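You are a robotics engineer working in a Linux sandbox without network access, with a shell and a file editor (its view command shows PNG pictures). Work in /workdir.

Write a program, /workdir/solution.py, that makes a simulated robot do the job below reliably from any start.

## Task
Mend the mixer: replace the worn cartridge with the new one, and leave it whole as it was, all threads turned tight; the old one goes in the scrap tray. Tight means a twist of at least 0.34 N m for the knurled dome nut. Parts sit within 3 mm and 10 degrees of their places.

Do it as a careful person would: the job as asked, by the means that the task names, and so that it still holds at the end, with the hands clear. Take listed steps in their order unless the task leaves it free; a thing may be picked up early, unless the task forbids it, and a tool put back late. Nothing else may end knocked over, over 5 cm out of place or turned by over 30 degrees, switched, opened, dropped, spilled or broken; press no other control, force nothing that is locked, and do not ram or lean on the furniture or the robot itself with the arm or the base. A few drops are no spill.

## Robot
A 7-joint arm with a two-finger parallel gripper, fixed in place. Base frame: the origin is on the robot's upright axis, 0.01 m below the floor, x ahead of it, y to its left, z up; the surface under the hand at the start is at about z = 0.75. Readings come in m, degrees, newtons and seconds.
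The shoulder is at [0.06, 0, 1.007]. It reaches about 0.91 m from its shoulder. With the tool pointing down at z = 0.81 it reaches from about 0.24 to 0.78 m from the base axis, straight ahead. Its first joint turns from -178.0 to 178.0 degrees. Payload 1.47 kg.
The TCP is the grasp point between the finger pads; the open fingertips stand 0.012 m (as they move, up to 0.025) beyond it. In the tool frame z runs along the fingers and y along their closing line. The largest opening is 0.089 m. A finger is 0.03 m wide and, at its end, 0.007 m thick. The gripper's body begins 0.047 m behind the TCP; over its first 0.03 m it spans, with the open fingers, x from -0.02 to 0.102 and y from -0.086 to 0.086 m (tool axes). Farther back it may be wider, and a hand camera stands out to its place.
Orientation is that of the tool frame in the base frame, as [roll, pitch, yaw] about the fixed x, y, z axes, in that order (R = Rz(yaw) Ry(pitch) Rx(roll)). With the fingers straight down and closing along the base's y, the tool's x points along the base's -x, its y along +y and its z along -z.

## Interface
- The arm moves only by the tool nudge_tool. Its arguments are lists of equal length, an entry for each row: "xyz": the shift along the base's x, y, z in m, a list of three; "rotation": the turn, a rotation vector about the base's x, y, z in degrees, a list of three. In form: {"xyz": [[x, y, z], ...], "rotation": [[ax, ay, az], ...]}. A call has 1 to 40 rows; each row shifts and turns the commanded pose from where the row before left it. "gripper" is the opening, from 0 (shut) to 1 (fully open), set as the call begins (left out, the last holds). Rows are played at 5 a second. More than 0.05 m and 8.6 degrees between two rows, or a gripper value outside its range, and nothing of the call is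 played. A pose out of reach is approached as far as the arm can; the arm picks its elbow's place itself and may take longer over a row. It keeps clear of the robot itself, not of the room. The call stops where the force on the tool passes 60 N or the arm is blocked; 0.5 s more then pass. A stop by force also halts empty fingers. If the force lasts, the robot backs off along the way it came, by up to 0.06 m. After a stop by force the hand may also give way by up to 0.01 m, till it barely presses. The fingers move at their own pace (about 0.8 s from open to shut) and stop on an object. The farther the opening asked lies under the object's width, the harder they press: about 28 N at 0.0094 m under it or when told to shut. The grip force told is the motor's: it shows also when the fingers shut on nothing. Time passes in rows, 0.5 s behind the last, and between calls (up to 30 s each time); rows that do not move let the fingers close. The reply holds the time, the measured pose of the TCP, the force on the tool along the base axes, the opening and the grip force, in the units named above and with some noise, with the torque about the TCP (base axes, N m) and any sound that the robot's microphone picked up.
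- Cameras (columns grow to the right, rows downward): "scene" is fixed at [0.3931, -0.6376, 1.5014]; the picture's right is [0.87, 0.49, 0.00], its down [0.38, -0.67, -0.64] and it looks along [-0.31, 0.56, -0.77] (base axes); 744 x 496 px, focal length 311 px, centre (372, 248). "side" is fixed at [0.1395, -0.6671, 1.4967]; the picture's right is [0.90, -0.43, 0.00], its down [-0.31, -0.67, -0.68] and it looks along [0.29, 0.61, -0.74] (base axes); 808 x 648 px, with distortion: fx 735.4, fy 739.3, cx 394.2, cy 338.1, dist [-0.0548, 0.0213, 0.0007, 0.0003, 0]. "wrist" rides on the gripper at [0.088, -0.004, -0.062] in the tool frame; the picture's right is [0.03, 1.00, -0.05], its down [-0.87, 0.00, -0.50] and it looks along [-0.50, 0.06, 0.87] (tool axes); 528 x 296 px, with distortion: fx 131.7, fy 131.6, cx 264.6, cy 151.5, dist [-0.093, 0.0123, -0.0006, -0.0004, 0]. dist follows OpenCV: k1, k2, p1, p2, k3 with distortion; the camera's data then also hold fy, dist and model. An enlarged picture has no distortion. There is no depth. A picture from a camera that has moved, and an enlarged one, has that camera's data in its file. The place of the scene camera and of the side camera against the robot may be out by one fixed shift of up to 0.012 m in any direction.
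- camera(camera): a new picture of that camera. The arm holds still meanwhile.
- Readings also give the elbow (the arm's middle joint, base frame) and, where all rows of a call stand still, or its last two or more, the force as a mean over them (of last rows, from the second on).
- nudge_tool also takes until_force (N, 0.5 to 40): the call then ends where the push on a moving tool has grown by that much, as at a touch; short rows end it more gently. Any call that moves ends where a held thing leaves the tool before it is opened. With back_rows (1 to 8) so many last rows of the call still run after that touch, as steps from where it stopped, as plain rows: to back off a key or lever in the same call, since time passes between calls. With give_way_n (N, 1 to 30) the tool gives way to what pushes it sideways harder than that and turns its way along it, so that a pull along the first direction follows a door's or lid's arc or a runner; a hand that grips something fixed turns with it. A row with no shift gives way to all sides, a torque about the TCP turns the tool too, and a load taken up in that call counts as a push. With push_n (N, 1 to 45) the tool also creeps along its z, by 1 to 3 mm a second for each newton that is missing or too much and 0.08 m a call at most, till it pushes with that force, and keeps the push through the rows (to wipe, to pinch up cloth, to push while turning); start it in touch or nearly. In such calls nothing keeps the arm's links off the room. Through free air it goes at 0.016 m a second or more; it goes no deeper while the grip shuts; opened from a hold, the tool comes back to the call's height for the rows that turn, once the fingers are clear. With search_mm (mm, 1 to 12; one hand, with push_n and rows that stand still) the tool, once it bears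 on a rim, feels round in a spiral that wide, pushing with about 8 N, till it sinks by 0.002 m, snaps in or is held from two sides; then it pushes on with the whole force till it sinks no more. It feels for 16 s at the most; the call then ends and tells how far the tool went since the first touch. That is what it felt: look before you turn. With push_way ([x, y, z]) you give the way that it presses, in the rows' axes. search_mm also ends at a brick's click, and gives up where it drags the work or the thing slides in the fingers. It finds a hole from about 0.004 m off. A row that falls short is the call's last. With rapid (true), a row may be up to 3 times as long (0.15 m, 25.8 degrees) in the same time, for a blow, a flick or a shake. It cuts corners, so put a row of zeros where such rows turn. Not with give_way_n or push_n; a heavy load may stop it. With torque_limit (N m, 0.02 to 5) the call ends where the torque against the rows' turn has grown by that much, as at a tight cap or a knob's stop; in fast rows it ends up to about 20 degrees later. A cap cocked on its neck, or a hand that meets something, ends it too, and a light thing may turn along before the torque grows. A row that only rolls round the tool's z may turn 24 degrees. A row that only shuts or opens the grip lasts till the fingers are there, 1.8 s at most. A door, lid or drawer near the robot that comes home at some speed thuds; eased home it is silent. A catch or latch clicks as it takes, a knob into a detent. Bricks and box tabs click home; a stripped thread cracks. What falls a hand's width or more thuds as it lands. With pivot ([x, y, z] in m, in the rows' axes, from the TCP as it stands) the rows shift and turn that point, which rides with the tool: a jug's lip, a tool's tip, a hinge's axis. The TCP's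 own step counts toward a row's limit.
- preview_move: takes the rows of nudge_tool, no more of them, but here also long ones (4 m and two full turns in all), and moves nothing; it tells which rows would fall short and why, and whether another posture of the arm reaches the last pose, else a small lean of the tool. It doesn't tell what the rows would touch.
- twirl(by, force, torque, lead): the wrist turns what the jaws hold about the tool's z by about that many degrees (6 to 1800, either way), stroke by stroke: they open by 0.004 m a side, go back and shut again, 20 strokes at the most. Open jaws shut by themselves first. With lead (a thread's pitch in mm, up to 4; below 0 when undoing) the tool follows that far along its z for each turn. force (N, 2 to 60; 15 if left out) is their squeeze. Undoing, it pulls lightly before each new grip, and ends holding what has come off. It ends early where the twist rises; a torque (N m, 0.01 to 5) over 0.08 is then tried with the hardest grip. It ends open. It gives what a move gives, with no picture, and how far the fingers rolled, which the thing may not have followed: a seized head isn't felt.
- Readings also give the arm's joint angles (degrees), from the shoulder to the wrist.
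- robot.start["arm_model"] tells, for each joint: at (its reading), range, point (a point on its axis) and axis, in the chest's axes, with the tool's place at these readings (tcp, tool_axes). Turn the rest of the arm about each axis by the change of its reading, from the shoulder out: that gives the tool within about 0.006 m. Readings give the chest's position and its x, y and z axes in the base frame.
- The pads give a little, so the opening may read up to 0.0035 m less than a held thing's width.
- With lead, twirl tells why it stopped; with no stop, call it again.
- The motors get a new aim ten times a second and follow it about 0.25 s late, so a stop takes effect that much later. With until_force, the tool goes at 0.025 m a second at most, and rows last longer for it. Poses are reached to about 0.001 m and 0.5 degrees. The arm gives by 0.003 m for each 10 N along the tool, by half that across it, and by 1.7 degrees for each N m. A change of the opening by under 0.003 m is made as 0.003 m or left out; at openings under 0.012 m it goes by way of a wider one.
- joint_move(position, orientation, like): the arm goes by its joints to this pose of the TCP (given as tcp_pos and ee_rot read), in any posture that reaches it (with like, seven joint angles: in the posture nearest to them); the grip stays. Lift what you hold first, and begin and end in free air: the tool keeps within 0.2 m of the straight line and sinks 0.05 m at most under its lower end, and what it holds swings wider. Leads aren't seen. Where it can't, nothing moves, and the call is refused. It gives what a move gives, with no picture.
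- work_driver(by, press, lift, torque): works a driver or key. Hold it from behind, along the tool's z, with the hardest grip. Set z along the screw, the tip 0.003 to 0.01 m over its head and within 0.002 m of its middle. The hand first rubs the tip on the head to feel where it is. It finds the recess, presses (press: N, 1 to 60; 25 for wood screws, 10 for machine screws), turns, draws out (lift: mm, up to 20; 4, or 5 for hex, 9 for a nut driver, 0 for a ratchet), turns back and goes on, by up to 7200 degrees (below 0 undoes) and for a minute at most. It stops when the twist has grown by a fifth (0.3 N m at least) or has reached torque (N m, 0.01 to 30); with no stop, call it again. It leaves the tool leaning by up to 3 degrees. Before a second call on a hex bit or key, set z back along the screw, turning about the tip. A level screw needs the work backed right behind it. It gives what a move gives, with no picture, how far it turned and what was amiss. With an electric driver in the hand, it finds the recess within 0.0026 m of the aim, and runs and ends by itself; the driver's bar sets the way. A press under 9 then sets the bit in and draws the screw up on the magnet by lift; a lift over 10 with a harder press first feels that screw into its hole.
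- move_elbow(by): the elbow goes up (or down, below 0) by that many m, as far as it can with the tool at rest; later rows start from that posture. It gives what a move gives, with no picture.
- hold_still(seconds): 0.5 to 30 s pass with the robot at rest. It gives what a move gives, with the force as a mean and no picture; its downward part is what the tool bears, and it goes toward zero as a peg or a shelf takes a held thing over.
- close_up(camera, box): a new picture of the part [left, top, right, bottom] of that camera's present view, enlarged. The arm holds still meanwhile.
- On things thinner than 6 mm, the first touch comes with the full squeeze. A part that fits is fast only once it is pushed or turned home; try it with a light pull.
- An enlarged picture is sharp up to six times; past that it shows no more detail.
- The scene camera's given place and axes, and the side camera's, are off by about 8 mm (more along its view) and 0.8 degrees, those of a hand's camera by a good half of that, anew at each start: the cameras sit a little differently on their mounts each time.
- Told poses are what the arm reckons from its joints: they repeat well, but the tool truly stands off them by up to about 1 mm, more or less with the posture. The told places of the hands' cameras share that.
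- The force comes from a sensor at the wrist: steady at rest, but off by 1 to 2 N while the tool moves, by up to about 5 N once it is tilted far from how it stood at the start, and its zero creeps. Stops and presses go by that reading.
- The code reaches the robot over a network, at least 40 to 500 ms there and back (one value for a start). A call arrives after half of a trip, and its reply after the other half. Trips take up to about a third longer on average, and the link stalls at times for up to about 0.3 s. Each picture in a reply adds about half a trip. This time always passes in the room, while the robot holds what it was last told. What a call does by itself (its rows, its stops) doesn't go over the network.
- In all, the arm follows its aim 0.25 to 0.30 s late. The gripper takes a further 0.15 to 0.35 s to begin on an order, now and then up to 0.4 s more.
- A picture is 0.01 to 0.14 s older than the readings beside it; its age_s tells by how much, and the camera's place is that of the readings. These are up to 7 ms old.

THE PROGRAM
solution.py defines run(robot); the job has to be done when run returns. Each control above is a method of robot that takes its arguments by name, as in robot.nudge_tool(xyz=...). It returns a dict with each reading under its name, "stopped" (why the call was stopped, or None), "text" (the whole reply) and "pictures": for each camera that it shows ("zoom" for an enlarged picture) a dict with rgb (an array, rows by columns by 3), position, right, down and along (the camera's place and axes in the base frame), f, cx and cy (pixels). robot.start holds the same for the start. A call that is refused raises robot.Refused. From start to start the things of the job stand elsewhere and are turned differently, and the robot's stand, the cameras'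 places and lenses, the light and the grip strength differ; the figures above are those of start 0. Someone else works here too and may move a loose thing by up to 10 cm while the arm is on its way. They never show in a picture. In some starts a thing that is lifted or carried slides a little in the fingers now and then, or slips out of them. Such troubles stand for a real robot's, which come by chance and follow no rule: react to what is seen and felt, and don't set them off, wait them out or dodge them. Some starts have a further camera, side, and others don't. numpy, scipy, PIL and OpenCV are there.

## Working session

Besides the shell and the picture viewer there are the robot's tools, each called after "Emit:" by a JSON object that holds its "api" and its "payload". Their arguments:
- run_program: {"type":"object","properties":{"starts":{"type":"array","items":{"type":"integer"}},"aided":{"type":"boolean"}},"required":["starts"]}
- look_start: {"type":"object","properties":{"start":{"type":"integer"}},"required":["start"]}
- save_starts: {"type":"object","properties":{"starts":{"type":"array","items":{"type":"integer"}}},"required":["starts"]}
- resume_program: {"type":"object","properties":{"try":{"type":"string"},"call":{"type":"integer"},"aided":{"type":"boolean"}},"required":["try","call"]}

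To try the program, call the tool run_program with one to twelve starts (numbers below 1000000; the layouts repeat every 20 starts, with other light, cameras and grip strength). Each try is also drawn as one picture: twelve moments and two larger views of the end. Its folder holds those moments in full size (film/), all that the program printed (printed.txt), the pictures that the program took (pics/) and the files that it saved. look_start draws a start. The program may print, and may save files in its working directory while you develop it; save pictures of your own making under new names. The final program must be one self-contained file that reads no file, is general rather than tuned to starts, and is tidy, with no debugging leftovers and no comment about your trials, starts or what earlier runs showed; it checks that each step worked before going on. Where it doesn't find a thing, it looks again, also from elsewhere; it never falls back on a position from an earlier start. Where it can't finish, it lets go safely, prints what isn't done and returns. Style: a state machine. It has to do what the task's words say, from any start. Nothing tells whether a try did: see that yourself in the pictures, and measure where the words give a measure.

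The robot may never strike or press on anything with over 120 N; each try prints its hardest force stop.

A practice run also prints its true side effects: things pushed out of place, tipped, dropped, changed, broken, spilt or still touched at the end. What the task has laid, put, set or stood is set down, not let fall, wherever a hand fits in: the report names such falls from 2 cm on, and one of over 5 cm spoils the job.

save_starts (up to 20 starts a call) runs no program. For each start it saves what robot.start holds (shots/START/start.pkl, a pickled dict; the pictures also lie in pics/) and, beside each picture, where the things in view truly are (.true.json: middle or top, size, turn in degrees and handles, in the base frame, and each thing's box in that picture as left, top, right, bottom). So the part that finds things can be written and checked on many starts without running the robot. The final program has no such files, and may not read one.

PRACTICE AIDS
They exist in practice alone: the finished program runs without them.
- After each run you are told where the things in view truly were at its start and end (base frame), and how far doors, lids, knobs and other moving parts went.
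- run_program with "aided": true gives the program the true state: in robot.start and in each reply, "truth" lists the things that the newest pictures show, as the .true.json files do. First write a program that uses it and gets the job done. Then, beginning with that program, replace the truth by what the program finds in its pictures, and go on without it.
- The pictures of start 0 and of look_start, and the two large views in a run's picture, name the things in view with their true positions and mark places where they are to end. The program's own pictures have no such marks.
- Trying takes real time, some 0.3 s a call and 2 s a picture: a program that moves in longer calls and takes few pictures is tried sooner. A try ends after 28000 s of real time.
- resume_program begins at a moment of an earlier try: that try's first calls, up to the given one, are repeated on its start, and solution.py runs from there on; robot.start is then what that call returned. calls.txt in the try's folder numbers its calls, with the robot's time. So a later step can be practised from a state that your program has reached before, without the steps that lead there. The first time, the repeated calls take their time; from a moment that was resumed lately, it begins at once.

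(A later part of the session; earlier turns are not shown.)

```bash
cd /workdir && cat src/1_base.py src/2_arm.py src/3_view.py
```

```text
"""Mends a mixer tap: lever and nut off, worn cartridge to the scrap tray, new one in, nut and lever back on."""

import copy
import itertools
import math
from collections import Counter
from dataclasses import dataclass

import cv2
import numpy as np
from scipy import ndimage, optimize
from scipy.spatial import ConvexHull
from scipy.spatial.transform import Rotation

UP = np.array([0.0, 0.0, 1.0])
SHOULDER = np.array([0.06, 0.0, 1.007])
ARM_LENGTH = 0.703
HAND_LENGTH = 0.247
FULL_GAP = 0.0888
WRIST_RANGE = 135.0
TABLE_HEIGHT = 0.745

DOT_SPACING = 0.008
CAP_TOP = 0.1472
STEM_TOP = 0.1369
KNURL_GRIP = 0.0915
CARTRIDGE_SEAT, NUT_SEAT, LEVER_SEAT = 68.7, 85.0, 118.7
THREAD_PITCH = 0.0015
THREAD_LENGTH = 0.0045
TIGHT = 0.34

# Ways to hold the mixer down by its nut while that is turned hard: the fingertips' height and the push.
HOLDS = [(0.1085, 26.0), (0.1085, 35.0), (0.098, 14.0)]

# The hand's turn and its offset from the lever's cap for each picture that measures the mixer.
LOOKOUTS = [(0, 0.0, 0.0, 0.14), (0, -0.08, 0.0, 0.12), (0, -0.02, 0.06, 0.055), (0, -0.02, -0.06, 0.05),
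            (110, 0.0, 0.0, 0.05), (110, -0.03, 0.0, 0.19), (-110, -0.03, 0.0, 0.19), (-110, 0.0, 0.0, 0.05),
            (0, 0.0, 0.0, 0.05)]

GOOD_MATCH = 0.27
LEVEL = np.eye(6)[[0, 1, 5]]
FREE = np.diag([1.0, 1.0, 1.0, 2.0, 2.0, 2.0])


class Setback(Exception):
    """A step did not work, and may be tried again."""


def require(condition, complaint):
    if not condition:
        raise Setback(complaint)


def wrap(angle):
    return (angle + 180.0) % 360.0 - 180.0


def turn(axes, *angles):
    return Rotation.from_euler(axes, angles if len(axes) > 1 else angles[0], degrees=True).as_matrix()


def twist(vector):
    return Rotation.from_rotvec(vector, degrees=True).as_matrix()


def unit(vectors):
    return vectors / (np.linalg.norm(vectors, axis=-1, keepdims=True) + 1e-12)


def bearing(vector):
    return math.degrees(math.atan2(vector[1], vector[0]))


def towards(heading):
    return turn("z", heading)[:, 0]


def apart(a, b):
    """The level distance between points."""
    return np.linalg.norm((a - b)[..., :2], axis=-1)


def azimuth(point):
    return bearing(point - SHOULDER)


def at_height(point, z):
    return np.array([point[0], point[1], z])


def polar(angle, radius, z):
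    return at_height(SHOULDER, z) + radius * towards(angle)


def square(half, cell):
    """A level grid of shifts."""
    steps = np.arange(-half, half + cell / 2, cell)
    return np.stack(np.meshgrid(steps, steps, [0.0], indexing="ij"), -1)[:, :, 0]


def fingers_down(heading, pitch=0.0, roll=0.0):
    """Tool axes with the fingers down and the camera's side towards the heading."""
    return turn("z", heading) @ np.diag([1.0, -1.0, -1.0]) @ turn("yx", pitch, roll)


def tip_length(gap):
    """How far the fingertips stand beyond the TCP at this opening."""
    return float(np.interp(gap, [0.0, 0.02, 0.034, 0.05, 0.07, FULL_GAP],
                           [0.0244, 0.0246, 0.0240, 0.0223, 0.0181, 0.0117]))


@dataclass
class Pose:
    """A place and axes; for a thing that was seen, also how well its outline matched."""
    p: np.ndarray
    R: np.ndarray
    match: float = 0.0

    def place(self, points):
        return self.p + points @ self.R.T

    def own(self, points):
        return (points - self.p) @ self.R

    def shifted(self, by):
        return Pose(self.p + by, self.R)

    def inverse(self):
        return Pose(-self.p @ self.R, self.R.T)

    def __matmul__(self, other):
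        return Pose(self.place(other.p), self.R @ other.R)

    @property
    def heading(self):
        return bearing(self.R[:, 0])


def best_of(poses):
    return max(poses, key=lambda pose: pose.match)


def overreach(hand):
    """By how much a pose of the hand lies farther out than the arm reaches."""
    wrist = hand.p - HAND_LENGTH * hand.R[:, 2]
    return apart(wrist, SHOULDER) - math.sqrt(ARM_LENGTH ** 2 - (wrist[2] - SHOULDER[2]) ** 2)


def facing(hand):
    """The heading of a hand, whatever its lean."""
    return bearing([hand.R[0, 0] - hand.R[1, 1], hand.R[1, 0] + hand.R[0, 1]])


def feasible(hand):
    wrist = hand.p - HAND_LENGTH * hand.R[:, 2]
    turned = abs(wrap(facing(hand) - azimuth(wrist)))
    return overreach(hand) < 0 and apart(wrist, SHOULDER) > 0.2 and turned < WRIST_RANGE + 10


def clearance(hand, gap, obstacles):
    """The distance from the fingers, the gripper and the wrist to the nearest of some points; below 0 inside."""
    points = hand.own(obstacles[apart(obstacles, hand.p) < 0.3])[:, None]
    middles = [[0.0, 0.0, -0.012], [0.042, 0.0, -0.077], [0.0, 0.0, -0.19]]
    halves = [[0.015, gap / 2 + 0.015, 0.035], [0.064, 0.086, 0.03], [0.05, 0.06, 0.11]]
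    return np.min((np.abs(points - middles) - halves).max(-1), initial=1.0)


def way(start, end, step=0.04):
    """Poses along a straight line, kept within reach and never turning the wrist through its end."""
    angles = []
    for hand in (start, end):
        heading = facing(hand)
        lean = Rotation.from_matrix(fingers_down(heading).T @ hand.R).as_rotvec(degrees=True)
        angles.append(np.r_[azimuth(hand.p) + wrap(heading - azimuth(hand.p)), lean])
    span = angles[1] - angles[0]
    rows = max(np.linalg.norm(end.p - start.p) / step, (abs(span[0]) + np.linalg.norm(span[1:])) / 8.2, 1)
    nearest = min(0.33, apart(start.p, SHOULDER), apart(end.p, SHOULDER))
    poses = []
    for share in np.linspace(0, 1, math.ceil(rows) + 1)[1:]:
        p, angle = start.p + share * (end.p - start.p), angles[0] + share * span
        hand = Pose(p, fingers_down(angle[0]) @ twist(angle[1:]))
        outward = max(nearest - apart(p, SHOULDER), 0) - max(overreach(hand), 0)
        poses.append(hand.shifted(outward * towards(azimuth(p))))
    longest = np.linalg.norm(np.diff([hand.p for hand in [start] + poses], axis=0), axis=1).max()
    return poses if longest < 0.049 or step < 0.01 else way(start, end, 0.7 * step)


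class Arm:
    """Absolute moves, grips and presses on top of nudge_tool.

    hand is the measured pose, spot the one it is meant to have, aim the one that it is told.
    """

    def __init__(self, robot):
        self.robot, self.model = robot, robot.start["arm_model"]
        self.sounds = []
        self.holding = 0.0
        self.zero = np.zeros(6)
        self._read(robot.start)
        self.aim = self.spot = self.hand

    def _read(self, reply):
        self.hand = Pose(np.array(reply["tcp_pos"], float), turn("xyz", *reply["ee_rot"]))
        self.gap, self.joints = reply["finger_gap"], reply["joint angles"]
        self.load = np.r_[reply.get("mean force", reply["contact_force"]), reply["wrist_torque"]] - self.zero
        self.stopped = reply["stopped"] or next((key for key in reply if key.startswith("out of reach")), "")
        if reply.get("heard"):
            self.sounds.append(str(reply["heard"]))

    def _play(self, poses, settle=2, **options):
        """Plays the poses; False if the touch or twist that was asked for ended them early."""
        poses = poses + poses[-1:] * settle
        for first in range(0, len(poses), 40):
            xyz, rotation = [], []
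            for pose in poses[first:first + 40]:
                xyz.append(np.round(pose.p - self.aim.p, 4).tolist())
                rotation.append(Rotation.from_matrix(pose.R @ self.aim.R.T).as_rotvec(degrees=True).round(2).tolist())
                self.aim = Pose(self.aim.p + xyz[-1], twist(rotation[-1]) @ self.aim.R)
            self._read(self.robot.nudge_tool(xyz=xyz, rotation=rotation, **options))
            if self.stopped:
                self.aim = self.spot = Pose(self.hand.p, self.aim.R if "row's line" in self.stopped else self.hand.R)
                break
        if self.holding and (self.gap < self.holding / 2 or "left the tool" in self.stopped):
            self.holding = 0.0
            raise Setback("it slipped out of the fingers")
        require(not self.stopped or "asked" in self.stopped, self.stopped)
        return not self.stopped

    def move(self, hand, step=0.04, **options):
        if np.linalg.norm(self.load[:3]) < 1.5:
            self.aim = Pose(self.hand.p, self.aim.R)
        poses = way(self.aim, hand, step)
        self.spot = poses[-1]
        return self._play(poses, **options)

    def back_off(self, by):
        self.move(Pose(self.hand.p - by * self.spot.R[:, 2], self.spot.R), 0.015)

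    def tare(self):
        self.zero, self.load = self.zero + self.load, np.zeros(6)

    def feel(self, hand, force=3.0):
        """Creeps from free air towards a pose; True if it touched something on the way."""
        self.tare()
        return not self.move(hand, 0.0025, until_force=force)

    def swing(self, hand):
        """Goes by the joints to a pose, into the posture with the elbow up."""
        like = [azimuth(hand.p), 0, 0, 100, 0, 80, wrap(azimuth(hand.p) - hand.heading)]
        angles = Rotation.from_matrix(hand.R).as_euler("xyz", degrees=True)
        self._read(self.robot.joint_move(position=hand.p.tolist(), orientation=angles.tolist(), like=like))
        self.aim = self.spot = self.hand
        require(not self.stopped, self.stopped)

    @property
    def wrist(self):
        """How far the hand is turned from facing straight out."""
        return wrap(self.spot.heading - azimuth(self.spot.p))

    def roll(self, angle, rate=22.0, rise=0.0, settle=2, **options):
        """Turns about the tool's own axis, anticlockwise as seen from above."""
        self.spot = Pose(self.spot.p, self.spot.R @ turn("z", -angle))
        return self._play([self.aim @ Pose(-share * rise * UP, turn("z", -share * angle))
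                           for share in np.linspace(0, 1, int(abs(angle) / rate) + 2)[1:]], settle, **options)

    def rock(self):
        self._play([Pose(self.aim.p, self.aim.R @ turn("z", angle)) for angle in (3, 3, -3, -3, 0, 0)])

    def rest(self):
        self._play([self.aim], 0)

    def grip(self, gap):
        self.holding = 0.0
        self._play([self.aim], gripper=min(1.0, gap / FULL_GAP))

    def clasp(self, width):
        self.grip(0.0)
        require(max(0.85 * width - 0.004, 0.001) < self.gap < width + 0.005, "the fingers did not shut on it")
        self.holding = self.gap

    def _give(self):
        """How far the hand shifts and turns for each newton that pushes it up."""
        points, axes = np.array(self.model["point"] + [self.model["tcp"]]), np.array(self.model["axis"])
        for i, angle in enumerate(np.subtract(self.joints, self.model["at"])):
            R = twist(axes[i] * angle)
            points[i + 1:] = (points[i + 1:] - points[i]) @ R.T + points[i]
            axes[i + 1:] = axes[i + 1:] @ R.T
        shifts = np.cross(axes, points[-1] - points[:-1])
        bends = 0.0011 * shifts[:, 2]
        return bends @ shifts + 0.0003 * UP, np.degrees(bends @ axes)

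    def lean(self, force):
        """One step towards bearing down with a force, aiming off sideways by as much as the arm gives."""
        shift, tilt = self._give()
        more = np.clip(force - self.load[2], -8, 8)
        load = self.load[2] + more / 2
        aim = at_height(self.spot.p - load * shift, self.aim.p[2] - more * shift[2])
        self._play(way(self.aim, Pose(aim, twist(-load * tilt) @ self.spot.R), 0.002), 3)
        return abs(more) < 1.5

    def press(self, force):
        return any(self.lean(force) for _ in range(25))


class View:
    """A picture of the hand's camera, the place that it was taken from and the things that screen it."""

    def __init__(self, picture, fix, hand, gap, screens=()):
        self.picture, self.hand, self.gap, self.screens = picture, hand, gap, screens
        self.edge_maps = {}
        self.rgb = picture["rgb"].astype(np.float32)
        self.size = np.array(self.rgb.shape[1::-1])
        self.f = picture["f"]
        self.mount(fix)

    def mount(self, fix):
        """Corrects the told place by a shift and a turn in the camera's own axes."""
        told = np.column_stack([self.picture[key] for key in ("right", "down", "along")])
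        self.eye = Pose(np.array(self.picture["position"]), told) @ Pose(fix[:3], twist(np.degrees(fix[3:])))

    def shifted(self, by):
        view = copy.copy(self)
        view.eye = self.eye.shifted(by)
        return view

    def project(self, points):
        q = self.eye.own(points)
        q = q[..., :2] / np.maximum(q[..., 2:], 1e-3)
        if self.picture.get("dist") is not None:
            r2 = np.minimum((q ** 2).sum(-1, keepdims=True), 4.0)
            q = q * (1 + r2 * (self.picture["dist"][0] + r2 * self.picture["dist"][1]))
        return self.f * q + [self.picture["cx"], self.picture["cy"]]

    def shows(self, points):
        """Which points lie in the picture and are not behind the hand or a screen."""
        pixels = self.project(points)
        inside = ((pixels > 2) & (pixels < self.size - 3)).all(-1)
        rays = self.eye.p + unit(points - self.eye.p)[..., None, :] * np.linspace(0.06, 0.15, 24)[:, None]
        x, y, z = np.moveaxis(self.hand.own(rays), -1, 0)
        out, back = np.abs(y) - self.gap / 2, tip_length(self.gap) + 0.001 - z
        hand = (np.abs(x) < 0.017) & ((back > 0) & (out > -0.001) & (out < 0.01 + 0.4 * back) | (z < -0.025))
        nearer = np.linspace(0.06, 0.15, 24) < np.linalg.norm(points - self.eye.p, axis=-1, keepdims=True)
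        for shape, pose in self.screens:
            inside &= ~shape.hides(pose.own(self.eye.p), pose.own(points))
        return inside & ~(hand & nearer).any(-1)

    def edges(self, blur):
        """For each pixel a complex number: how much of an edge it is, at twice the angle of its normal."""
        if not self.edge_maps:
            smooth = cv2.GaussianBlur(np.log(self.rgb + 25.0), (0, 0), 0.8)
            slope = cv2.Sobel(smooth, -1, 1, 0) + 1j * cv2.Sobel(smooth, -1, 0, 1)
            slope = 3 * slope - 2 * slope.mean(-1, keepdims=True)
            energy = (np.abs(slope) ** 2).sum(-1)
            floor = 5 * np.median(energy) + 1e-4
            self.edge_maps[0] = (slope ** 2).sum(-1) / (ndimage.maximum_filter(energy, 5) + floor)
        if blur not in self.edge_maps:
            self.edge_maps[blur] = ndimage.gaussian_filter(self.edge_maps[0], blur)
        return self.edge_maps[blur]

    def colours(self, places, cell):
        """The colour seen at each place of a grid."""
        smooth = cv2.GaussianBlur(self.rgb, (0, 0), 0.4 * cell * self.f / abs(self.eye.p[2] - places[0, 0, 2]))
        return cv2.remap(smooth, self.project(places).astype(np.float32), None, cv2.INTER_LINEAR,
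                         borderValue=(np.nan,) * 3)


class Camera:
    """The hand's camera."""

    def __init__(self, robot, arm):
        self.robot, self.arm = robot, arm
        self.fix = np.zeros(6)
        self.whole = self.wide()

    def wide(self):
        return View(self.robot.camera(camera="wrist")["pictures"]["wrist"], self.fix, self.arm.hand, self.arm.gap)

    def close(self, point, radius, screens=()):
        around = point + radius * np.vstack([np.eye(3), -np.eye(3)])
        pixels = self.whole.project(self.whole.hand.place(self.arm.hand.own(around)))
        low = np.clip(pixels.min(0), 0, self.whole.size - 30)
        high = np.clip(pixels.max(0), low + 30, self.whole.size)
        reply = self.robot.close_up(camera="wrist", box=[int(v) for v in (*low, *high)])
        return View(reply["pictures"]["zoom"], self.fix, self.arm.hand, self.arm.gap, screens)


def redness(colours):
    return np.log((colours[..., 0] + 12.0) / (colours[..., 1] + 12.0))


def blueness(colours):
    return np.log((colours[..., 2] + 12.0) / (colours[..., :2].mean(-1) + 12.0))


def find_dots(view, middle, half, cell):
    """The red and the blue dot of the lever's cap as seen on the level plane through a point, or None."""
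    places = middle + square(half, cell)
    colours = view.colours(places, cell)
    tints, spots = (redness(colours), blueness(colours)), []
    for tint in tints:
        ring = [ndimage.shift(tint, DOT_SPACING * 0.55 / cell * towards(a)[:2], order=1, cval=np.nan)
                for a in range(0, 360, 45)]
        spots.append(np.nan_to_num(cv2.GaussianBlur(tint - np.max(ring, 0), (0, 0), 0.0006 / cell)))
    peaks = [map(tuple, np.argwhere((spot == ndimage.maximum_filter(spot, round(0.006 / cell))) & (spot > 0.22)))
             for spot in spots]
    pairs = [(red, blue) for red, blue in itertools.product(*peaks)
             if 0.7 < apart(places[red], places[blue]) / DOT_SPACING < 1.45]
    if not pairs:
        return None
    dots = []
    for peak, tint in zip(max(pairs, key=lambda pair: min(spots[0][pair[0]], spots[1][pair[1]])), tints):
        near = apart(places, places[peak]) < 0.5 * DOT_SPACING
        weight = np.clip((tint[near] - tint[peak]) / (tint[peak] - np.nanpercentile(tint[near], 30)) + 0.7, 0, 0.4)
        dots.append(np.average(places[near], 0, np.nan_to_num(weight)))
    return np.array(dots)


def triangulate(views, pixels, guess):
    """The camera's fix and the dots' places that make all their sightings agree, and the misfit left."""
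    def misfit(x):
        errors, dots = [x[:3] / 0.005, x[3:6] / 0.008], x[6:].reshape(2, 3)
        for view, seen in zip(views, pixels):
            view.mount(x[:6])
            errors.append((view.project(dots) - seen).ravel() / view.f * np.linalg.norm(view.eye.p - dots[0]) / 0.0002)
        return np.concatenate(errors)

    result = optimize.least_squares(misfit, np.r_[np.zeros(6), guess.ravel()], x_scale=0.001)
    return result.x[:6], result.x[6:].reshape(2, 3), 0.0002 * np.abs(result.fun[6:]).max()
```

```bash
cd /workdir && cat src/4_shape.py src/5_table.py
```

```text
def along(a, b, spacing):
    count = max(1, round(np.linalg.norm(b - a) / spacing))
    return a + (b - a) * ((np.arange(count) + 0.5) / count)[:, None]


class Turned:
    """A solid of revolution, from its section as (radius, height) corners in mm, anticlockwise."""

    def __init__(self, section, lift=0.0):
        self.section = np.array(section, float) + [0.0, lift]
        halves = [np.int32(np.round(4 * (self.section * [side, 1] + [40, 5]))) for side in (1, -1)]
        self.mask = cv2.erode(cv2.fillPoly(np.zeros((700, 320), np.uint8), halves, 1), np.ones((5, 5)))

    def contains(self, q):
        cells = 4 * np.stack([q[..., 2] + 5, np.hypot(q[..., 0], q[..., 1]) + 40])
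        return ndimage.map_coordinates(self.mask, cells, order=0) > 0

    def edges(self):
        """Bits of edge: a point, its direction and the normals of the two faces that meet there."""
        corners = np.insert(self.section, 1, 0.0, axis=1)
        ends = np.roll(corners, -1, axis=0)
        normals = unit(np.cross([0.0, 1.0, 0.0], ends - corners))
        for i, (corner, end) in enumerate(zip(corners, ends)):
            for angle in np.linspace(0, 360, round(2.5 * corner[0]), endpoint=False):
                yield np.array([corner, [0, 1, 0], normals[i - 1], normals[i]]) @ turn("z", angle)
            facets = [normals[i] @ turn("z", side) for side in (-5, 5)]
            for point, angle in itertools.product(along(corner, end, 2.5), range(0, 360, 10)):
                yield np.array([point, unit(end - corner), *facets]) @ turn("z", angle)


class Block:
    """A convex solid round some boxes, each given by its x, y and z values in mm."""

    def __init__(self, *boxes, lift=0.0, spacing=2.5):
        self.hull = ConvexHull([corner + lift * UP for box in boxes for corner in itertools.product(*box)])
        self.faces = np.unique(self.hull.equations.round(6), axis=0)
        self.spacing = spacing

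    def contains(self, q):
        return (q @ self.faces[:, :3].T + self.faces[:, 3] < -0.5).all(-1)

    def edges(self):
        hull = self.hull
        for i, others in enumerate(hull.neighbors):
            for j in others[others > i]:
                normals = hull.equations[[i, j], :3]
                if normals[0] @ normals[1] < 0.9999:
                    a, b = hull.points[np.intersect1d(hull.simplices[i], hull.simplices[j])]
                    for point in along(a, b, self.spacing):
                        yield np.array([point, unit(b - a), *normals])


def body_solids():
    return [Block(((-90.7, 44.7), (-85.5, 85.5), (0, 16.5)), spacing=6),
            Block(((-28.5, 28.5), (-77.7, 77.7), (16.5, 26.7)), spacing=6),
            Turned([(0, 26.7), (27, 26.7), (27, 84.3), (20.3, 84.3), (20.3, 92), (18.2, 92), (18.2, 67), (0, 67)])]


def cartridge_solids(lift=0.0):
    return [Turned([(0, 0), (17.5, 0), (17.5, 36.3), (12, 36.3), (12, 45), (0, 45)], lift),
            Block(((-4.5, 4.5), (-4.5, 4.5), (45, 67.2)), lift=lift, spacing=1.5)]


def nut_solids(lift=0.0):
    return [Turned([(21.5, 0), (26, 0), (26, 21), (25.2, 25.5), (23.4, 29), (21.5, 30.8), (18, 32), (12.5, 32),
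                    (12.5, 22), (21.5, 22)], lift)]


def lever_solids(lift=0.0):
    return [Turned([(0, 0), (21, 0), (21, 21), (16, 28.3), (0, 28.3)], lift),
            Block(([-14], (-12, 12), (18.1, 23.6)), ([-82], (-10, 10), (28.3, 33.8)),
                  ([-85], (-4.8, 4.8), (28.7, 34.2)), lift=lift)]


class Shape:
    """A thing made of solids. Its z runs up its axis, its x away from the spout, handle or rib."""

    def __init__(self, solids, scale):
        self.solids, self.mm = solids, 0.001 * scale
        bits = np.array([bit for solid in solids for bit in solid.edges()])
        self.points, self.directions, self.normals = bits[:, 0] * self.mm, bits[:, 1], bits[:, 2:]
        self.sharp = self.normals.prod(1).sum(1) < 0.87
        self.middle = (self.points.min(0) + self.points.max(0)) / 2
        self.radius = np.linalg.norm(self.points - self.middle, axis=1).max()

    def hides(self, eye, points):
        steps = np.geomspace(1.0, 160.0, 30)[:, None]
        rays = points[..., None, :] / self.mm + unit(eye - points)[..., None, :] * steps
        return np.any([solid.contains(rays) for solid in self.solids], (0, -1))

    def outline(self, eye):
        """Which bits of edge can be seen from a point in the thing's own axes."""
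        sides = (self.normals * (eye - self.points)[:, None]).sum(-1) > 0
        shown = np.flatnonzero(sides.any(1) & (self.sharp | ~sides.all(1)))
        return shown[~self.hides(eye, self.points[shown])]

    def resting(self, place, R):
        """Its pose with these axes, its middle over a place and its lowest point at that height."""
        return Pose(place - at_height(R @ self.middle, (self.points @ R[2]).min()), R)

    def agreement(self, view, pose, bits, blur, shifts=np.zeros(3)):
        """How well the picture's edges run along these bits of edge, for each shift.

        The bits are grouped by the way that they face, and a group with no support pulls the whole down.
        """
        points = pose.place(self.points[bits])
        pixels = view.project(points) @ [1, 1j]
        normals = 1j * (view.project(points + 0.001 * self.directions[bits] @ pose.R.T) @ [1, 1j] - pixels)
        outward = pixels - view.project(pose.place(self.middle)) @ [1, 1j]
        sides = np.angle(normals * np.sign((normals * outward.conj()).real))
        groups = np.abs(normals)[:, None] * np.cos(sides[:, None] - np.arange(8) * np.pi / 4).clip(0) ** 4
        cells = np.moveaxis(view.project(points + shifts[..., None, :])[..., ::-1], -1, 0)
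        found = (ndimage.map_coordinates(view.edges(blur), cells, order=1) * np.exp(-2j * sides)).real
        sizes = groups.sum(0) + 1.0
        support = (found @ groups / sizes).clip(0) + 0.05
        return np.exp(np.log(support) @ np.sqrt(sizes) / np.sqrt(sizes).sum()) - 0.05

    def scan(self, view, guesses, shifts, cell):
        """Each guess with the shift that makes it match best; the best first."""
        found, shifts = [], shifts.reshape(-1, 3)
        for guess in guesses:
            bits = self.outline(guess.own(view.eye.p))
            blur = math.ceil(0.35 * cell * view.f / np.linalg.norm(view.eye.p - guesses[0].p))
            match = self.agreement(view, guess, bits[np.linspace(0, len(bits) - 1, 140, dtype=int)], blur, shifts)
            found.append(Pose(guess.p + shifts[match.argmax()], guess.R, match.max()))
        return sorted(found, key=lambda pose: -pose.match)

    def refine(self, views, pose, freedom):
        """The nearby pose that matches best; each row of freedom is one step's shift (mm) and turn (degrees)."""
        def moved(x):
            R = twist(x @ freedom[:, 3:]) @ pose.R
            return Pose(pose.place(self.middle) + 0.001 * x @ freedom[:, :3] - R @ self.middle, R)

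        def matches(trial):
            return [self.agreement(view, trial, bits, blur) for view, bits in zip(views, outlines)]

        for blur in (3, 1, 0):
            outlines = [self.outline(pose.own(view.eye.p)) for view in views]
            outlines = [bits[view.shows(pose.place(self.points[bits]))] for view, bits in zip(views, outlines)]
            simplex = np.eye(len(freedom) + 1, len(freedom), -1) * 0.3 * (1 + blur)
            pose = moved(optimize.minimize(lambda x: -np.mean(matches(moved(x))), simplex[0], method="Nelder-Mead",
                                           options={"initial_simplex": simplex, "xatol": 0.03, "fatol": 1.0}).x)
        return Pose(pose.p, pose.R, min(matches(pose)))

    def reconcile(self, views, pose):
        """The nearby pose that matches several views best, each of which may be off by a millimetre or two."""
        pose = self.refine(views, pose, FREE)
        seen = np.array([self.refine([view], pose, FREE[:2]).place(self.middle) for view in views])
        sights = unit(seen - [view.eye.p for view in views])
        across = np.eye(3) - sights[:, None] * sights[:, :, None]
        middle = np.linalg.solve(across.sum(0), np.einsum("vij,vj->i", across, seen))
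        misses = np.einsum("vij,vj->vi", across, middle - seen).clip(-0.002, 0.002)
        return self.refine([view.shifted(miss) for view, miss in zip(views, misses)],
                           pose.shifted(middle - pose.place(self.middle)), FREE)


class Table:
    """A plan of the table from wide views: where it is bare, where tall things stand, where a colour shows."""

    CELL = 0.003

    def __init__(self, views, mixer):
        middle, away = mixer.p, unit(mixer.R[:, 0] + towards(azimuth(mixer.p)))
        self.views, self.z = views, middle[2]
        self.places = middle + square(0.66, self.CELL)
        self.reach = apart(self.places, SHOULDER)
        near = (apart(self.places, middle) < 0.3) & (self.reach > apart(middle, SHOULDER) - 0.1)
        covered = np.ones_like(near)
        for plan in self._plans(0.0):
            plan = np.log(plan + 90.0)
            plan -= np.nanmedian(plan[near], 0)
            hue = plan - plan.mean(-1, keepdims=True)
            slope = np.linalg.norm(np.gradient(plan + 2 * hue, axis=(0, 1)), axis=(0, -1))
            patches, _ = ndimage.label(self._depth((np.linalg.norm(hue, axis=-1) < 0.1) & (slope < 0.085)) > 0.015)
            wide = (patches > 0) & (np.bincount(patches.ravel(), near.ravel())[patches] * self.CELL ** 2 > 0.008)
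            covered &= self._depth(~wide) > 0.018
        self.room = self._depth(~self._bulk(covered, 0.01))
        beyond = ((self.places - middle) @ away > 0) & (self.reach > 0.5) & (apart(self.places, middle) > 0.08)
        tall = self._depth(~(self._bulk(covered, 0.08) & beyond)) < 0.03
        behind = sum(0.01 * ndimage.shift(tall, away[:2] * far / self.CELL, order=0)
                     for far in np.arange(0.03, 0.17, 0.01))
        tops = self.places + 2.0 * behind[..., None] * UP
        self.obstacles = tops[::3, ::3][(tall & (behind > 0))[::3, ::3]]

    def _plans(self, height):
        places = self.places + height * UP
        return [np.where(view.shows(places)[..., None], view.colours(places, self.CELL), np.nan) for view in self.views]

    def _depth(self, mask):
        return ndimage.distance_transform_edt(mask) * self.CELL

    def _bulk(self, mask, radius):
        """The parts of a mask that a disc of this radius fits into."""
        return self._depth(self._depth(mask) < radius) <= radius

    def patches(self, tint, size, height):
        """The three places within reach where two views agree best on a patch of this tint and size."""
        shown = [np.nan_to_num(tint(plan)).clip(0) for plan in self._plans(height)]
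        inner, outer = (ndimage.gaussian_filter(shown, np.array([0, k, k]) * size / self.CELL) for k in (0.3, 0.8))
        clear = np.sort(inner - outer, 0)[-2] * (self.reach > 0.27) * (self.reach < 0.78)
        peaks = clear == ndimage.maximum_filter(clear, 50)
        return list(self.places[peaks][np.argsort(-clear[peaks])[:3]])
```

```bash
cd /workdir && cat src/6_bench.py
```

```text
@dataclass(eq=False)
class Thing:
    name: str
    shape: Shape
    pose: Pose = None

    @property
    def middle(self):
        return self.pose.place(self.shape.middle)


@dataclass(eq=False)
class Part(Thing):
    """A part of the mixer; heights are along its axis, from its foot."""
    seat: float = 0.0     # height of its foot over the table when it is home
    tips: float = 0.0     # how far down the fingertips come when it stands
    width: float = 0.0    # its width there
    waist: float = 0.0    # where it is gripped when it has fallen over
    girth: float = 0.0    # its width there
    turns: tuple = ()     # headings of the hand, from its own, in which it can be gripped
    rests: tuple = ()     # axes with which it can lie

    def grasp(self, angle):
        """The hand's pose, in the part's own axes, when it grips it from above."""
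        return Pose((self.tips + tip_length(self.width)) * UP, fingers_down(angle))


def spun(step, *tilts, span=360):
    return tuple(turn("z", heading) @ tilt for tilt in tilts for heading in range(0, span, step))


class Bench:
    """Knows where the things on the table are, looks for them and carries them about."""

    def __init__(self, arm, camera, mixer, scale, table):
        self.arm, self.camera, self.scale, self.table = arm, camera, scale, table
        upright = np.eye(3)
        self.lever = Part("lever", Shape(lever_solids(), scale), None,
                          *np.array([LEVER_SEAT, 2, 42, 0, 42]) * scale / 1000, (0, 180),
                          spun(8, upright, turn("xy", 90, -7), turn("xy", -90, -7), turn("xy", 180, 3)))
        self.nut = Part("nut", Shape(nut_solids(), scale), None,
                        *np.array([NUT_SEAT, 2.5, 52, 12, 52]) * scale / 1000, tuple(range(0, 360, 20)),
                        (upright, turn("x", 180)) + spun(12, turn("y", 90)))
        self.worn, self.new = (Part(name, Shape(cartridge_solids(), scale), None,
                                    *np.array([CARTRIDGE_SEAT, 48, 9, 20, 35]) * scale / 1000, (0, 90, 180, 270),
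                                    spun(15, upright, span=90) + spun(10, turn("y", 90)))
                               for name in ("worn cartridge", "new cartridge"))
        layers = [cartridge_solids(CARTRIDGE_SEAT), nut_solids(NUT_SEAT), lever_solids(LEVER_SEAT)]
        self.stages = [Shape(sum(layers[:count], body_solids()), scale) for count in range(4)]
        self.fitted = {self.worn, self.nut, self.lever}
        self.mixer = Thing("mixer", self.stages[3], mixer)
        self.carried = self.held = self.righting = None
        self.foiled = []
        self.blue_places = table.patches(blueness, 0.035, 0.035)
        self.tray, *self.red_places = table.patches(redness, 0.11, 0.005)
        self.spares = None

    def attach(self, part):
        self.fitted.add(part)
        self.mixer.shape, part.pose = self.stages[len(self.fitted)], None

    def detach(self, part, rise=0.0):
        self.fitted.remove(part)
        self.mixer.shape, part.pose = self.stages[len(self.fitted)], self.home(part).shifted(rise * UP)

    def home(self, part):
        return self.mixer.pose.shifted(part.seat * UP)

    def others(self, but=None):
        return [part for part in (self.lever, self.nut, self.worn, self.new)
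                if part.pose and part not in (but, self.carried)]

    def obstacles(self, but=None):
        spout = self.mixer.pose.place(along(np.array([-0.115, 0, 0.085]), 0.085 * UP, 0.01) * self.scale)
        things = [thing.pose.place(thing.shape.points[::7]) for thing in self.others(but) + [self.mixer]]
        return np.vstack([self.table.obstacles, spout] + things)

    def choose(self, hands, merits, gap, part):
        """The index of the best hand pose: within reach, clear of other things and not foiled before."""
        obstacles = self.obstacles(part)
        clear = np.array([clearance(hand, gap, obstacles) if feasible(hand) else -1.0 for hand in hands])
        foiled = np.array([sum(apart(hand.p, old.p) < 0.01 and np.trace(hand.R.T @ old.R) > 2.6 for old in self.foiled)
                           for hand in hands])
        best = np.argmax(np.minimum(clear, 0.025) + 3 * np.minimum(clear, 0.008) - 0.04 * foiled + merits)
        require(clear[best] > -1.0, f"the {part.name} is out of reach")
        return best

    def hover(self, place, R=None, lowest=0.055):
        """Rises, then goes over a place at a height above the mixer that clears everything on the way."""
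        R = fingers_down(azimuth(place)) if R is None else R
        here, obstacles = self.arm.spot, self.obstacles()
        for z in self.table.z + CAP_TOP * self.scale + np.arange(lowest, 0.17, 0.02):
            start, end = Pose(at_height(here.p, z), here.R), Pose(at_height(place, z), R)
            if min(clearance(hand, self.arm.gap, obstacles) for hand in way(start, end)) > 0.012:
                break
        if z > self.arm.hand.p[2] + 0.005:
            self.arm.move(start, 0.03)
        self.arm.move(end)

    def look(self, thing, point, radius):
        """A close view for a thing, which knows what the mixer and the carried part hide."""
        if self.carried:
            self.carried.pose = self.arm.hand @ self.held
        return self.camera.close(point, radius, [(other.shape, other.pose) for other in (self.mixer, self.carried)
                                                 if other not in (thing, None)])

    def search(self, hints, span):
        """Places to look at, and from how high: the hints, then the table round them, the nearest first."""
        for hint in hints:
            yield at_height(hint, self.table.z), 0.055
        places = at_height(hints[0], self.table.z) + square(span, 0.11).reshape(-1, 3)
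        high = self.table.obstacles[self.table.obstacles[:, 2] > self.table.z + 0.12]
        for place in places[np.argsort(apart(places, hints[0]))]:
            if (0.27 < apart(place, SHOULDER) < 0.76 and abs(azimuth(place)) < 85
                    and not (apart(high, place) < 0.01).any()):
                yield place, 0.145

    def find_mixer(self, angle=0.0):
        """Finds where the mixer now stands, and ends over it with the hand turned by an angle from its heading."""
        mixer, shape = self.mixer, self.mixer.shape
        for place, height in self.search([mixer.pose.p], 0.11):
            pose = Pose(place, mixer.pose.R)
            for lowest in (height, 0.055, 0.055):
                self.hover(pose.p, fingers_down(pose.heading + angle), lowest)
                view = self.look(mixer, pose.p + 0.07 * UP, 0.095)
                found = shape.scan(view, [Pose(pose.p, R) for R in spun(5, pose.R)], square(0.06, 0.003), 0.003)
                last, pose = pose, best_of(shape.refine([view], guess, LEVEL) for guess in [pose] + found[:2])
                if pose.match < GOOD_MATCH:
                    break
                if apart(pose.p, last.p) < 0.012 and lowest < 0.1:
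                    mixer.pose = pose
                    return
        raise Setback("the mixer is nowhere to be seen")

    def find_tray(self):
        """Finds the middle of the red scrap tray."""
        for place, height in self.search([self.tray] + self.red_places, 0.11):
            for lowest in (height, 0.055, 0.055):
                self.hover(place, None, lowest)
                places = place + 0.015 * UP + square(0.18, 0.003)
                red = redness(self.camera.close(place, 0.13).colours(places, 0.003))
                red = np.nan_to_num(red - np.nanmedian(red))
                smooth = ndimage.gaussian_filter(red, 5)
                patches, _ = ndimage.label(ndimage.binary_opening(ndimage.median_filter(red, 7) > 0.6 * smooth.max(),
                                                                  iterations=3))
                patch = places[patches == patches.flat[smooth.argmax()]]
                middle, sides, _ = cv2.minAreaRect(np.float32(1000 * patch[:, :2]))
                last, place = place, at_height(np.array(middle) / 1000, self.table.z)
                if smooth.max() < 0.25 or max(sides) > 180 or apart(place, self.mixer.middle) < 0.08:
                    break
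                if apart(place, last) < 0.015 and min(sides) > 85:
                    self.tray = place
                    return
        raise Setback("the scrap tray is nowhere to be seen")

    def find(self, part):
        """Finds where and how a part lies, on the table or on top of the mixer."""
        shape = part.shape
        if part in self.fitted:
            self.detach(part)
        if self.arm.gap < 0.06:
            self.hover(self.arm.spot.p, self.arm.spot.R)
            self.arm.grip(FULL_GAP)
        for place, height in self.search([part.middle] if part.pose else self.blue_places, 0.66):
            self.hover(place, None, height)
            view = self.look(part, place + 0.02 * UP, shape.radius + 0.065)
            guesses = [shape.resting(place + 0.003 * UP, R) for R in part.rests]
            found = shape.scan(view, guesses, square(0.06, 0.003), 0.003)[:8]
            if apart(place, self.mixer.pose.p) < 0.08:
                heights = np.arange(0, 0.03, 0.002)[:, None] * UP
                found += shape.scan(view, [self.home(part)], square(0.004, 0.002)[:, :, None] + heights, 0.002)
            found = [pose for pose in (shape.refine([view], guess, LEVEL) for guess in found) if pose.match > GOOD_MATCH]
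            while found:
                middle = best_of(found).place(shape.middle)
                near = [apart(pose.place(shape.middle), middle) < 0.02 for pose in found]
                if self.examine(part, list(itertools.compress(found, near)), middle, view):
                    return
                found = [pose for pose, tried in zip(found, near) if not tried]
        raise Setback(f"the {part.name} is nowhere to be seen")

    def examine(self, part, guesses, middle, first):
        """Looks at what may be a part from two more sides, and notes its pose if it is."""
        shape, views = part.shape, [first]
        for heading in azimuth(middle) + np.array([-70, 70]):
            self.hover(middle + 0.025 * towards(heading), fingers_down(heading))
            views.append(self.look(part, middle, shape.radius + 0.02))
        sight = np.arange(-0.008, 0.03, 0.002)[:, None] * unit(first.eye.p - middle)
        pose = best_of(shape.reconcile(views, guess) for guess in shape.scan(views[1], guesses, sight, 0.004)[:3])
        if pose.R[2, 2] > math.cos(math.radians(4)):
            R = turn("z", pose.heading)
            pose = Pose(pose.place(shape.middle) - R @ shape.middle, R, pose.match)
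        patch = pose.place(shape.middle) + square(0.012, 0.003)
        blue = np.median(np.nan_to_num([blueness(view.colours(patch, 0.003)) for view in views])) > 0.2
        if pose.match < GOOD_MATCH or blue != (part is self.new):
            return False
        if part is self.new:
            rib = along(np.array([-18.9, 0, 16]), np.array([-18.9, 0, 33]), 2)[None] * shape.mm
            pose = max((Pose(pose.p, pose.R @ turn("z", angle), pose.match) for angle in part.turns), key=lambda trial: sum(
                np.nansum(np.exp(2 * redness(view.colours(trial.place(rib), 0.001)))) for view in views))
        part.pose = pose
        return True

    def approach(self, thing, hand, width):
        """Comes down round a thing with open fingers, looking on the way that it is still there."""
        self.hover(hand.p - 0.05 * hand.R[:, 2], hand.R)
        self.arm.grip(width + 0.022)
        self.arm.move(hand.shifted(-0.05 * hand.R[:, 2]), 0.025)
        view = self.look(thing, thing.middle, min(thing.shape.radius + 0.015, 0.095))
        pose = thing.shape.refine([view], thing.pose, LEVEL)
        require(pose.match > 0.7 * GOOD_MATCH and apart(pose.p, thing.pose.p) < 0.004, f"the {thing.name} has moved")
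        require(not self.arm.feel(hand, 4.0), "something is in the way of the fingers")

    def pull(self, part, height):
        """Lifts the gripped part, never so hard that the mixer would follow, and rocks it where it sticks."""
        self.held = self.arm.hand.inverse() @ part.pose
        top = self.arm.hand.p[2] + height
        stuck, patience = 0, 0 if part is self.nut else 80
        while self.arm.hand.p[2] < top or self.arm.load[2] < -2.5:
            if stuck > patience or self.arm.hand.p[2] > top + 0.012:
                self.arm.press(0.0)
                return False
            self.arm.lean(-min(6.0 + 0.08 * stuck, 9.5))
            if self.arm.load[2] < -4.0:
                stuck += 1
                self.arm.rock()
        self.carried, self.righting = part, fingers_down(0)
        return True

    def on_mixer(self, part):
        return apart(part.pose.p, self.mixer.pose.p) < 0.015 and part.pose.p[2] > self.table.z + 0.05

    def upright_grasps(self, part):
        """Ways to grip a standing part: (hand, width, axes in which to lay it with the hand facing out, merit)."""
        for angle in part.turns:
            hand = part.pose @ part.grasp(angle)
            own = 0 if part is self.nut else angle
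            awkward = abs(wrap(hand.heading - azimuth(hand.p))) / 3 + abs(wrap(own))
            yield hand, part.width, fingers_down(own), -0.0001 * awkward

    def fallen_grasps(self, part):
        """Ways to grip a fallen part; those that also turn it towards upright have more merit."""
        pose, top = part.pose, bearing(part.pose.R[:, 2])
        tilt = math.degrees(math.acos(max(pose.R[2, 2], -1)))
        if part is self.lever and tilt < 135:
            handle = pose.place(np.array([-50, 0, 26.3]) * part.shape.mm) + (tip_length(0) - 0.009) * UP
            for side in (-1, 1):
                yield Pose(handle, fingers_down(top + 90 * side)), 0.006, fingers_down(0, 0, -50 * side), 0.0
            return
        if tilt < 150:
            headings = [top]
        else:
            headings = pose.heading + np.array([-90, 90] if part is self.lever else part.turns)
        tilt = min(tilt, 90)
        for heading in headings:
            for about, pitch, more in ((0, -0.31 * tilt, tilt), (0, 0, 0), (180, 0, 0)):
                R = fingers_down(heading + about, pitch)
                hand = Pose(pose.place(part.waist * UP) + (0.01 - tip_length(part.girth)) * R[:, 2], R)
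                awkward = abs(wrap(heading + about - azimuth(hand.p)))
                yield hand, part.girth, fingers_down(about, pitch + more), 0.03 * bool(more) - 0.00003 * awkward

    def pick_up(self, part):
        """Picks a part up as it lies, and notes how to lay it down so that it stands better."""
        self.find(part)
        standing = part.pose.R[2, 2] > 0.85
        hands, widths, lays, merits = zip(*(self.upright_grasps if standing else self.fallen_grasps)(part))
        best = self.choose(hands, merits, widths[0] + 0.022, part)
        if standing and part is self.nut:
            part.pose = hands[best] @ part.grasp(0).inverse()
        self.foiled.append(hands[best])
        self.approach(part, hands[best], widths[best])
        self.arm.clasp(widths[best])
        self.foiled.pop()
        require(self.pull(part, 0.025 if self.on_mixer(part) else 0.002), f"the {part.name} does not come up")
        self.righting = lays[best]

    def fetch(self, part):
        """Ends with a part upright in the hand, so turned that it can go onto the mixer."""
        for _ in range(6):
            self.pick_up(part)
            if self.held.R[2, 2] < -0.98 and feasible(self.home(part) @ self.held.inverse()):
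                return
            self.park()
        raise Setback(f"the {part.name} cannot be stood up")

    def lay(self, places, merits, R):
        """Sets the carried part down at the best of some places, with axes near R as seen facing out."""
        part, options = self.carried, []
        for (place, merit), off in itertools.product(zip(places, merits), range(-120, 121, 30)):
            pose = part.shape.resting(place, turn("z", azimuth(place) + off) @ R @ self.held.R)
            options.append((pose @ self.held.inverse(), merit - 0.0001 * abs(off)))
        hands, merits = zip(*options)
        gap = self.arm.gap + 0.022
        hand = hands[self.choose(hands, merits, gap, part)]
        self.hover(hand.p, hand.R)
        self.arm.move(hand.shifted(0.04 * UP), 0.025)
        if not self.arm.feel(hand.shifted(-0.01 * UP)):
            self.table.room[apart(self.table.places, hand.p) < 0.12] = 0.0
            raise Setback("there is no table under the hand")
        part.pose, self.carried = hand @ self.held, None
        self.arm.grip(gap)
        self.arm.back_off(0.05)

    def park(self):
        """Sets the carried part down on bare table, behind the line from the spares to the scrap tray."""
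        places, room = self.table.places[::5, ::5].reshape(-1, 3), self.table.room[::5, ::5].ravel()
        for middle, radius in [(part.middle, part.shape.radius) for part in self.others()] + [
                (self.mixer.middle, 0.11), (self.tray, 0.08)]:
            room = np.minimum(room, apart(places, middle) - radius)
        across, behind, _ = Pose(self.spares, turn("z", bearing(self.tray - self.spares))).own(places).T
        behind *= np.sign(azimuth(self.spares) - azimuth(self.tray))
        inside = np.min([behind, across + 0.05, apart(self.tray, self.spares) - across], 0) + 0.06
        stretch = np.maximum(np.abs(apart(places, SHOULDER) - 0.52) - 0.08, 0)
        merits = np.minimum(np.minimum(room, inside), 0.1) - 0.5 * stretch - 0.04 * apart(places, self.mixer.pose.p)
        best = np.argsort(-merits)[:60]
        self.lay(places[best], merits[best], self.righting)

    def check_hold(self):
        """Sees how far the carried part has slid down in the fingers."""
        shape, pose = self.carried.shape, self.arm.hand @ self.held
        view = self.look(self.carried, pose.place(shape.middle) - 0.005 * UP, shape.radius + 0.01)
        pose = shape.scan(view, [pose], np.arange(-0.016, 0.002, 0.0005)[:, None] * UP, 0.001)[0]
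        self.held = self.arm.hand.inverse() @ shape.refine([view], pose, FREE[[2]])

    def fit(self, part, within):
        """Lowers the carried part onto the mixer and feels about until it sinks to within a height of its seat."""
        self.find_mixer(self.held.inverse().heading)
        home = self.home(part)
        tries = [np.zeros(3)] + [radius * towards(home.heading + 180 * i + 360 * (i // 2) / count)
                                 for radius, count in ((0.0017, 6), (0.0034, 10)) for i in range(count)]
        for off in tries:
            hand = home.shifted(off) @ self.held.inverse()
            self.arm.move(Pose(at_height(hand.p, self.arm.hand.p[2]), hand.R))
            self.arm.feel(hand.shifted(-0.003 * UP), 4.0)
            self.check_hold()
            part.pose = self.arm.hand @ self.held
            if part.pose.p[2] < home.p[2] + within:
                self.carried = None
                return
            self.arm.back_off(0.004)
        raise Setback(f"the {part.name} does not go on")

    def push_home(self, top, snaps=lambda: False):
        """Presses on the mixer's axis with shut fingers, harder each time, until its top is down to a height."""
        self.arm.back_off(0.03)
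        self.hover(self.arm.spot.p, fingers_down(self.mixer.pose.heading))
        self.arm.grip(0.0)
        home = Pose(at_height(self.arm.spot.p, self.table.z + top * self.scale + tip_length(0)), self.arm.spot.R)
        require(self.arm.feel(home.shifted(-0.008 * UP)), "there is nothing to press on")
        require(abs(self.arm.hand.p[2] - home.p[2] - 0.008) < 0.011, "it does not stand at the right height")
        for force in (25, 40, 52):
            self.arm.press(force)
            self.arm.press(1.0)
            self.arm.back_off(0.005)
            self.arm.feel(home.shifted(-0.008 * UP))
            if snaps() or self.arm.hand.p[2] < home.p[2] + 0.0005:
                return
        require(self.arm.hand.p[2] < home.p[2] + 0.001, "it does not go home")

    def let_go(self):
        """Frees the hand after a setback: what it still carries is set down, and the open fingers back off."""
        if self.carried and self.arm.holding:
            self.park()
            return
        if self.carried:
            self.carried.pose = self.carried.shape.resting(at_height(self.arm.hand.p, self.table.z), np.eye(3))
            self.carried = None
        self.arm.grip(self.arm.gap + 0.015)
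        self.arm.back_off(np.clip(self.table.z + 0.2 - self.arm.hand.p[2], 0.0, 0.05))
```

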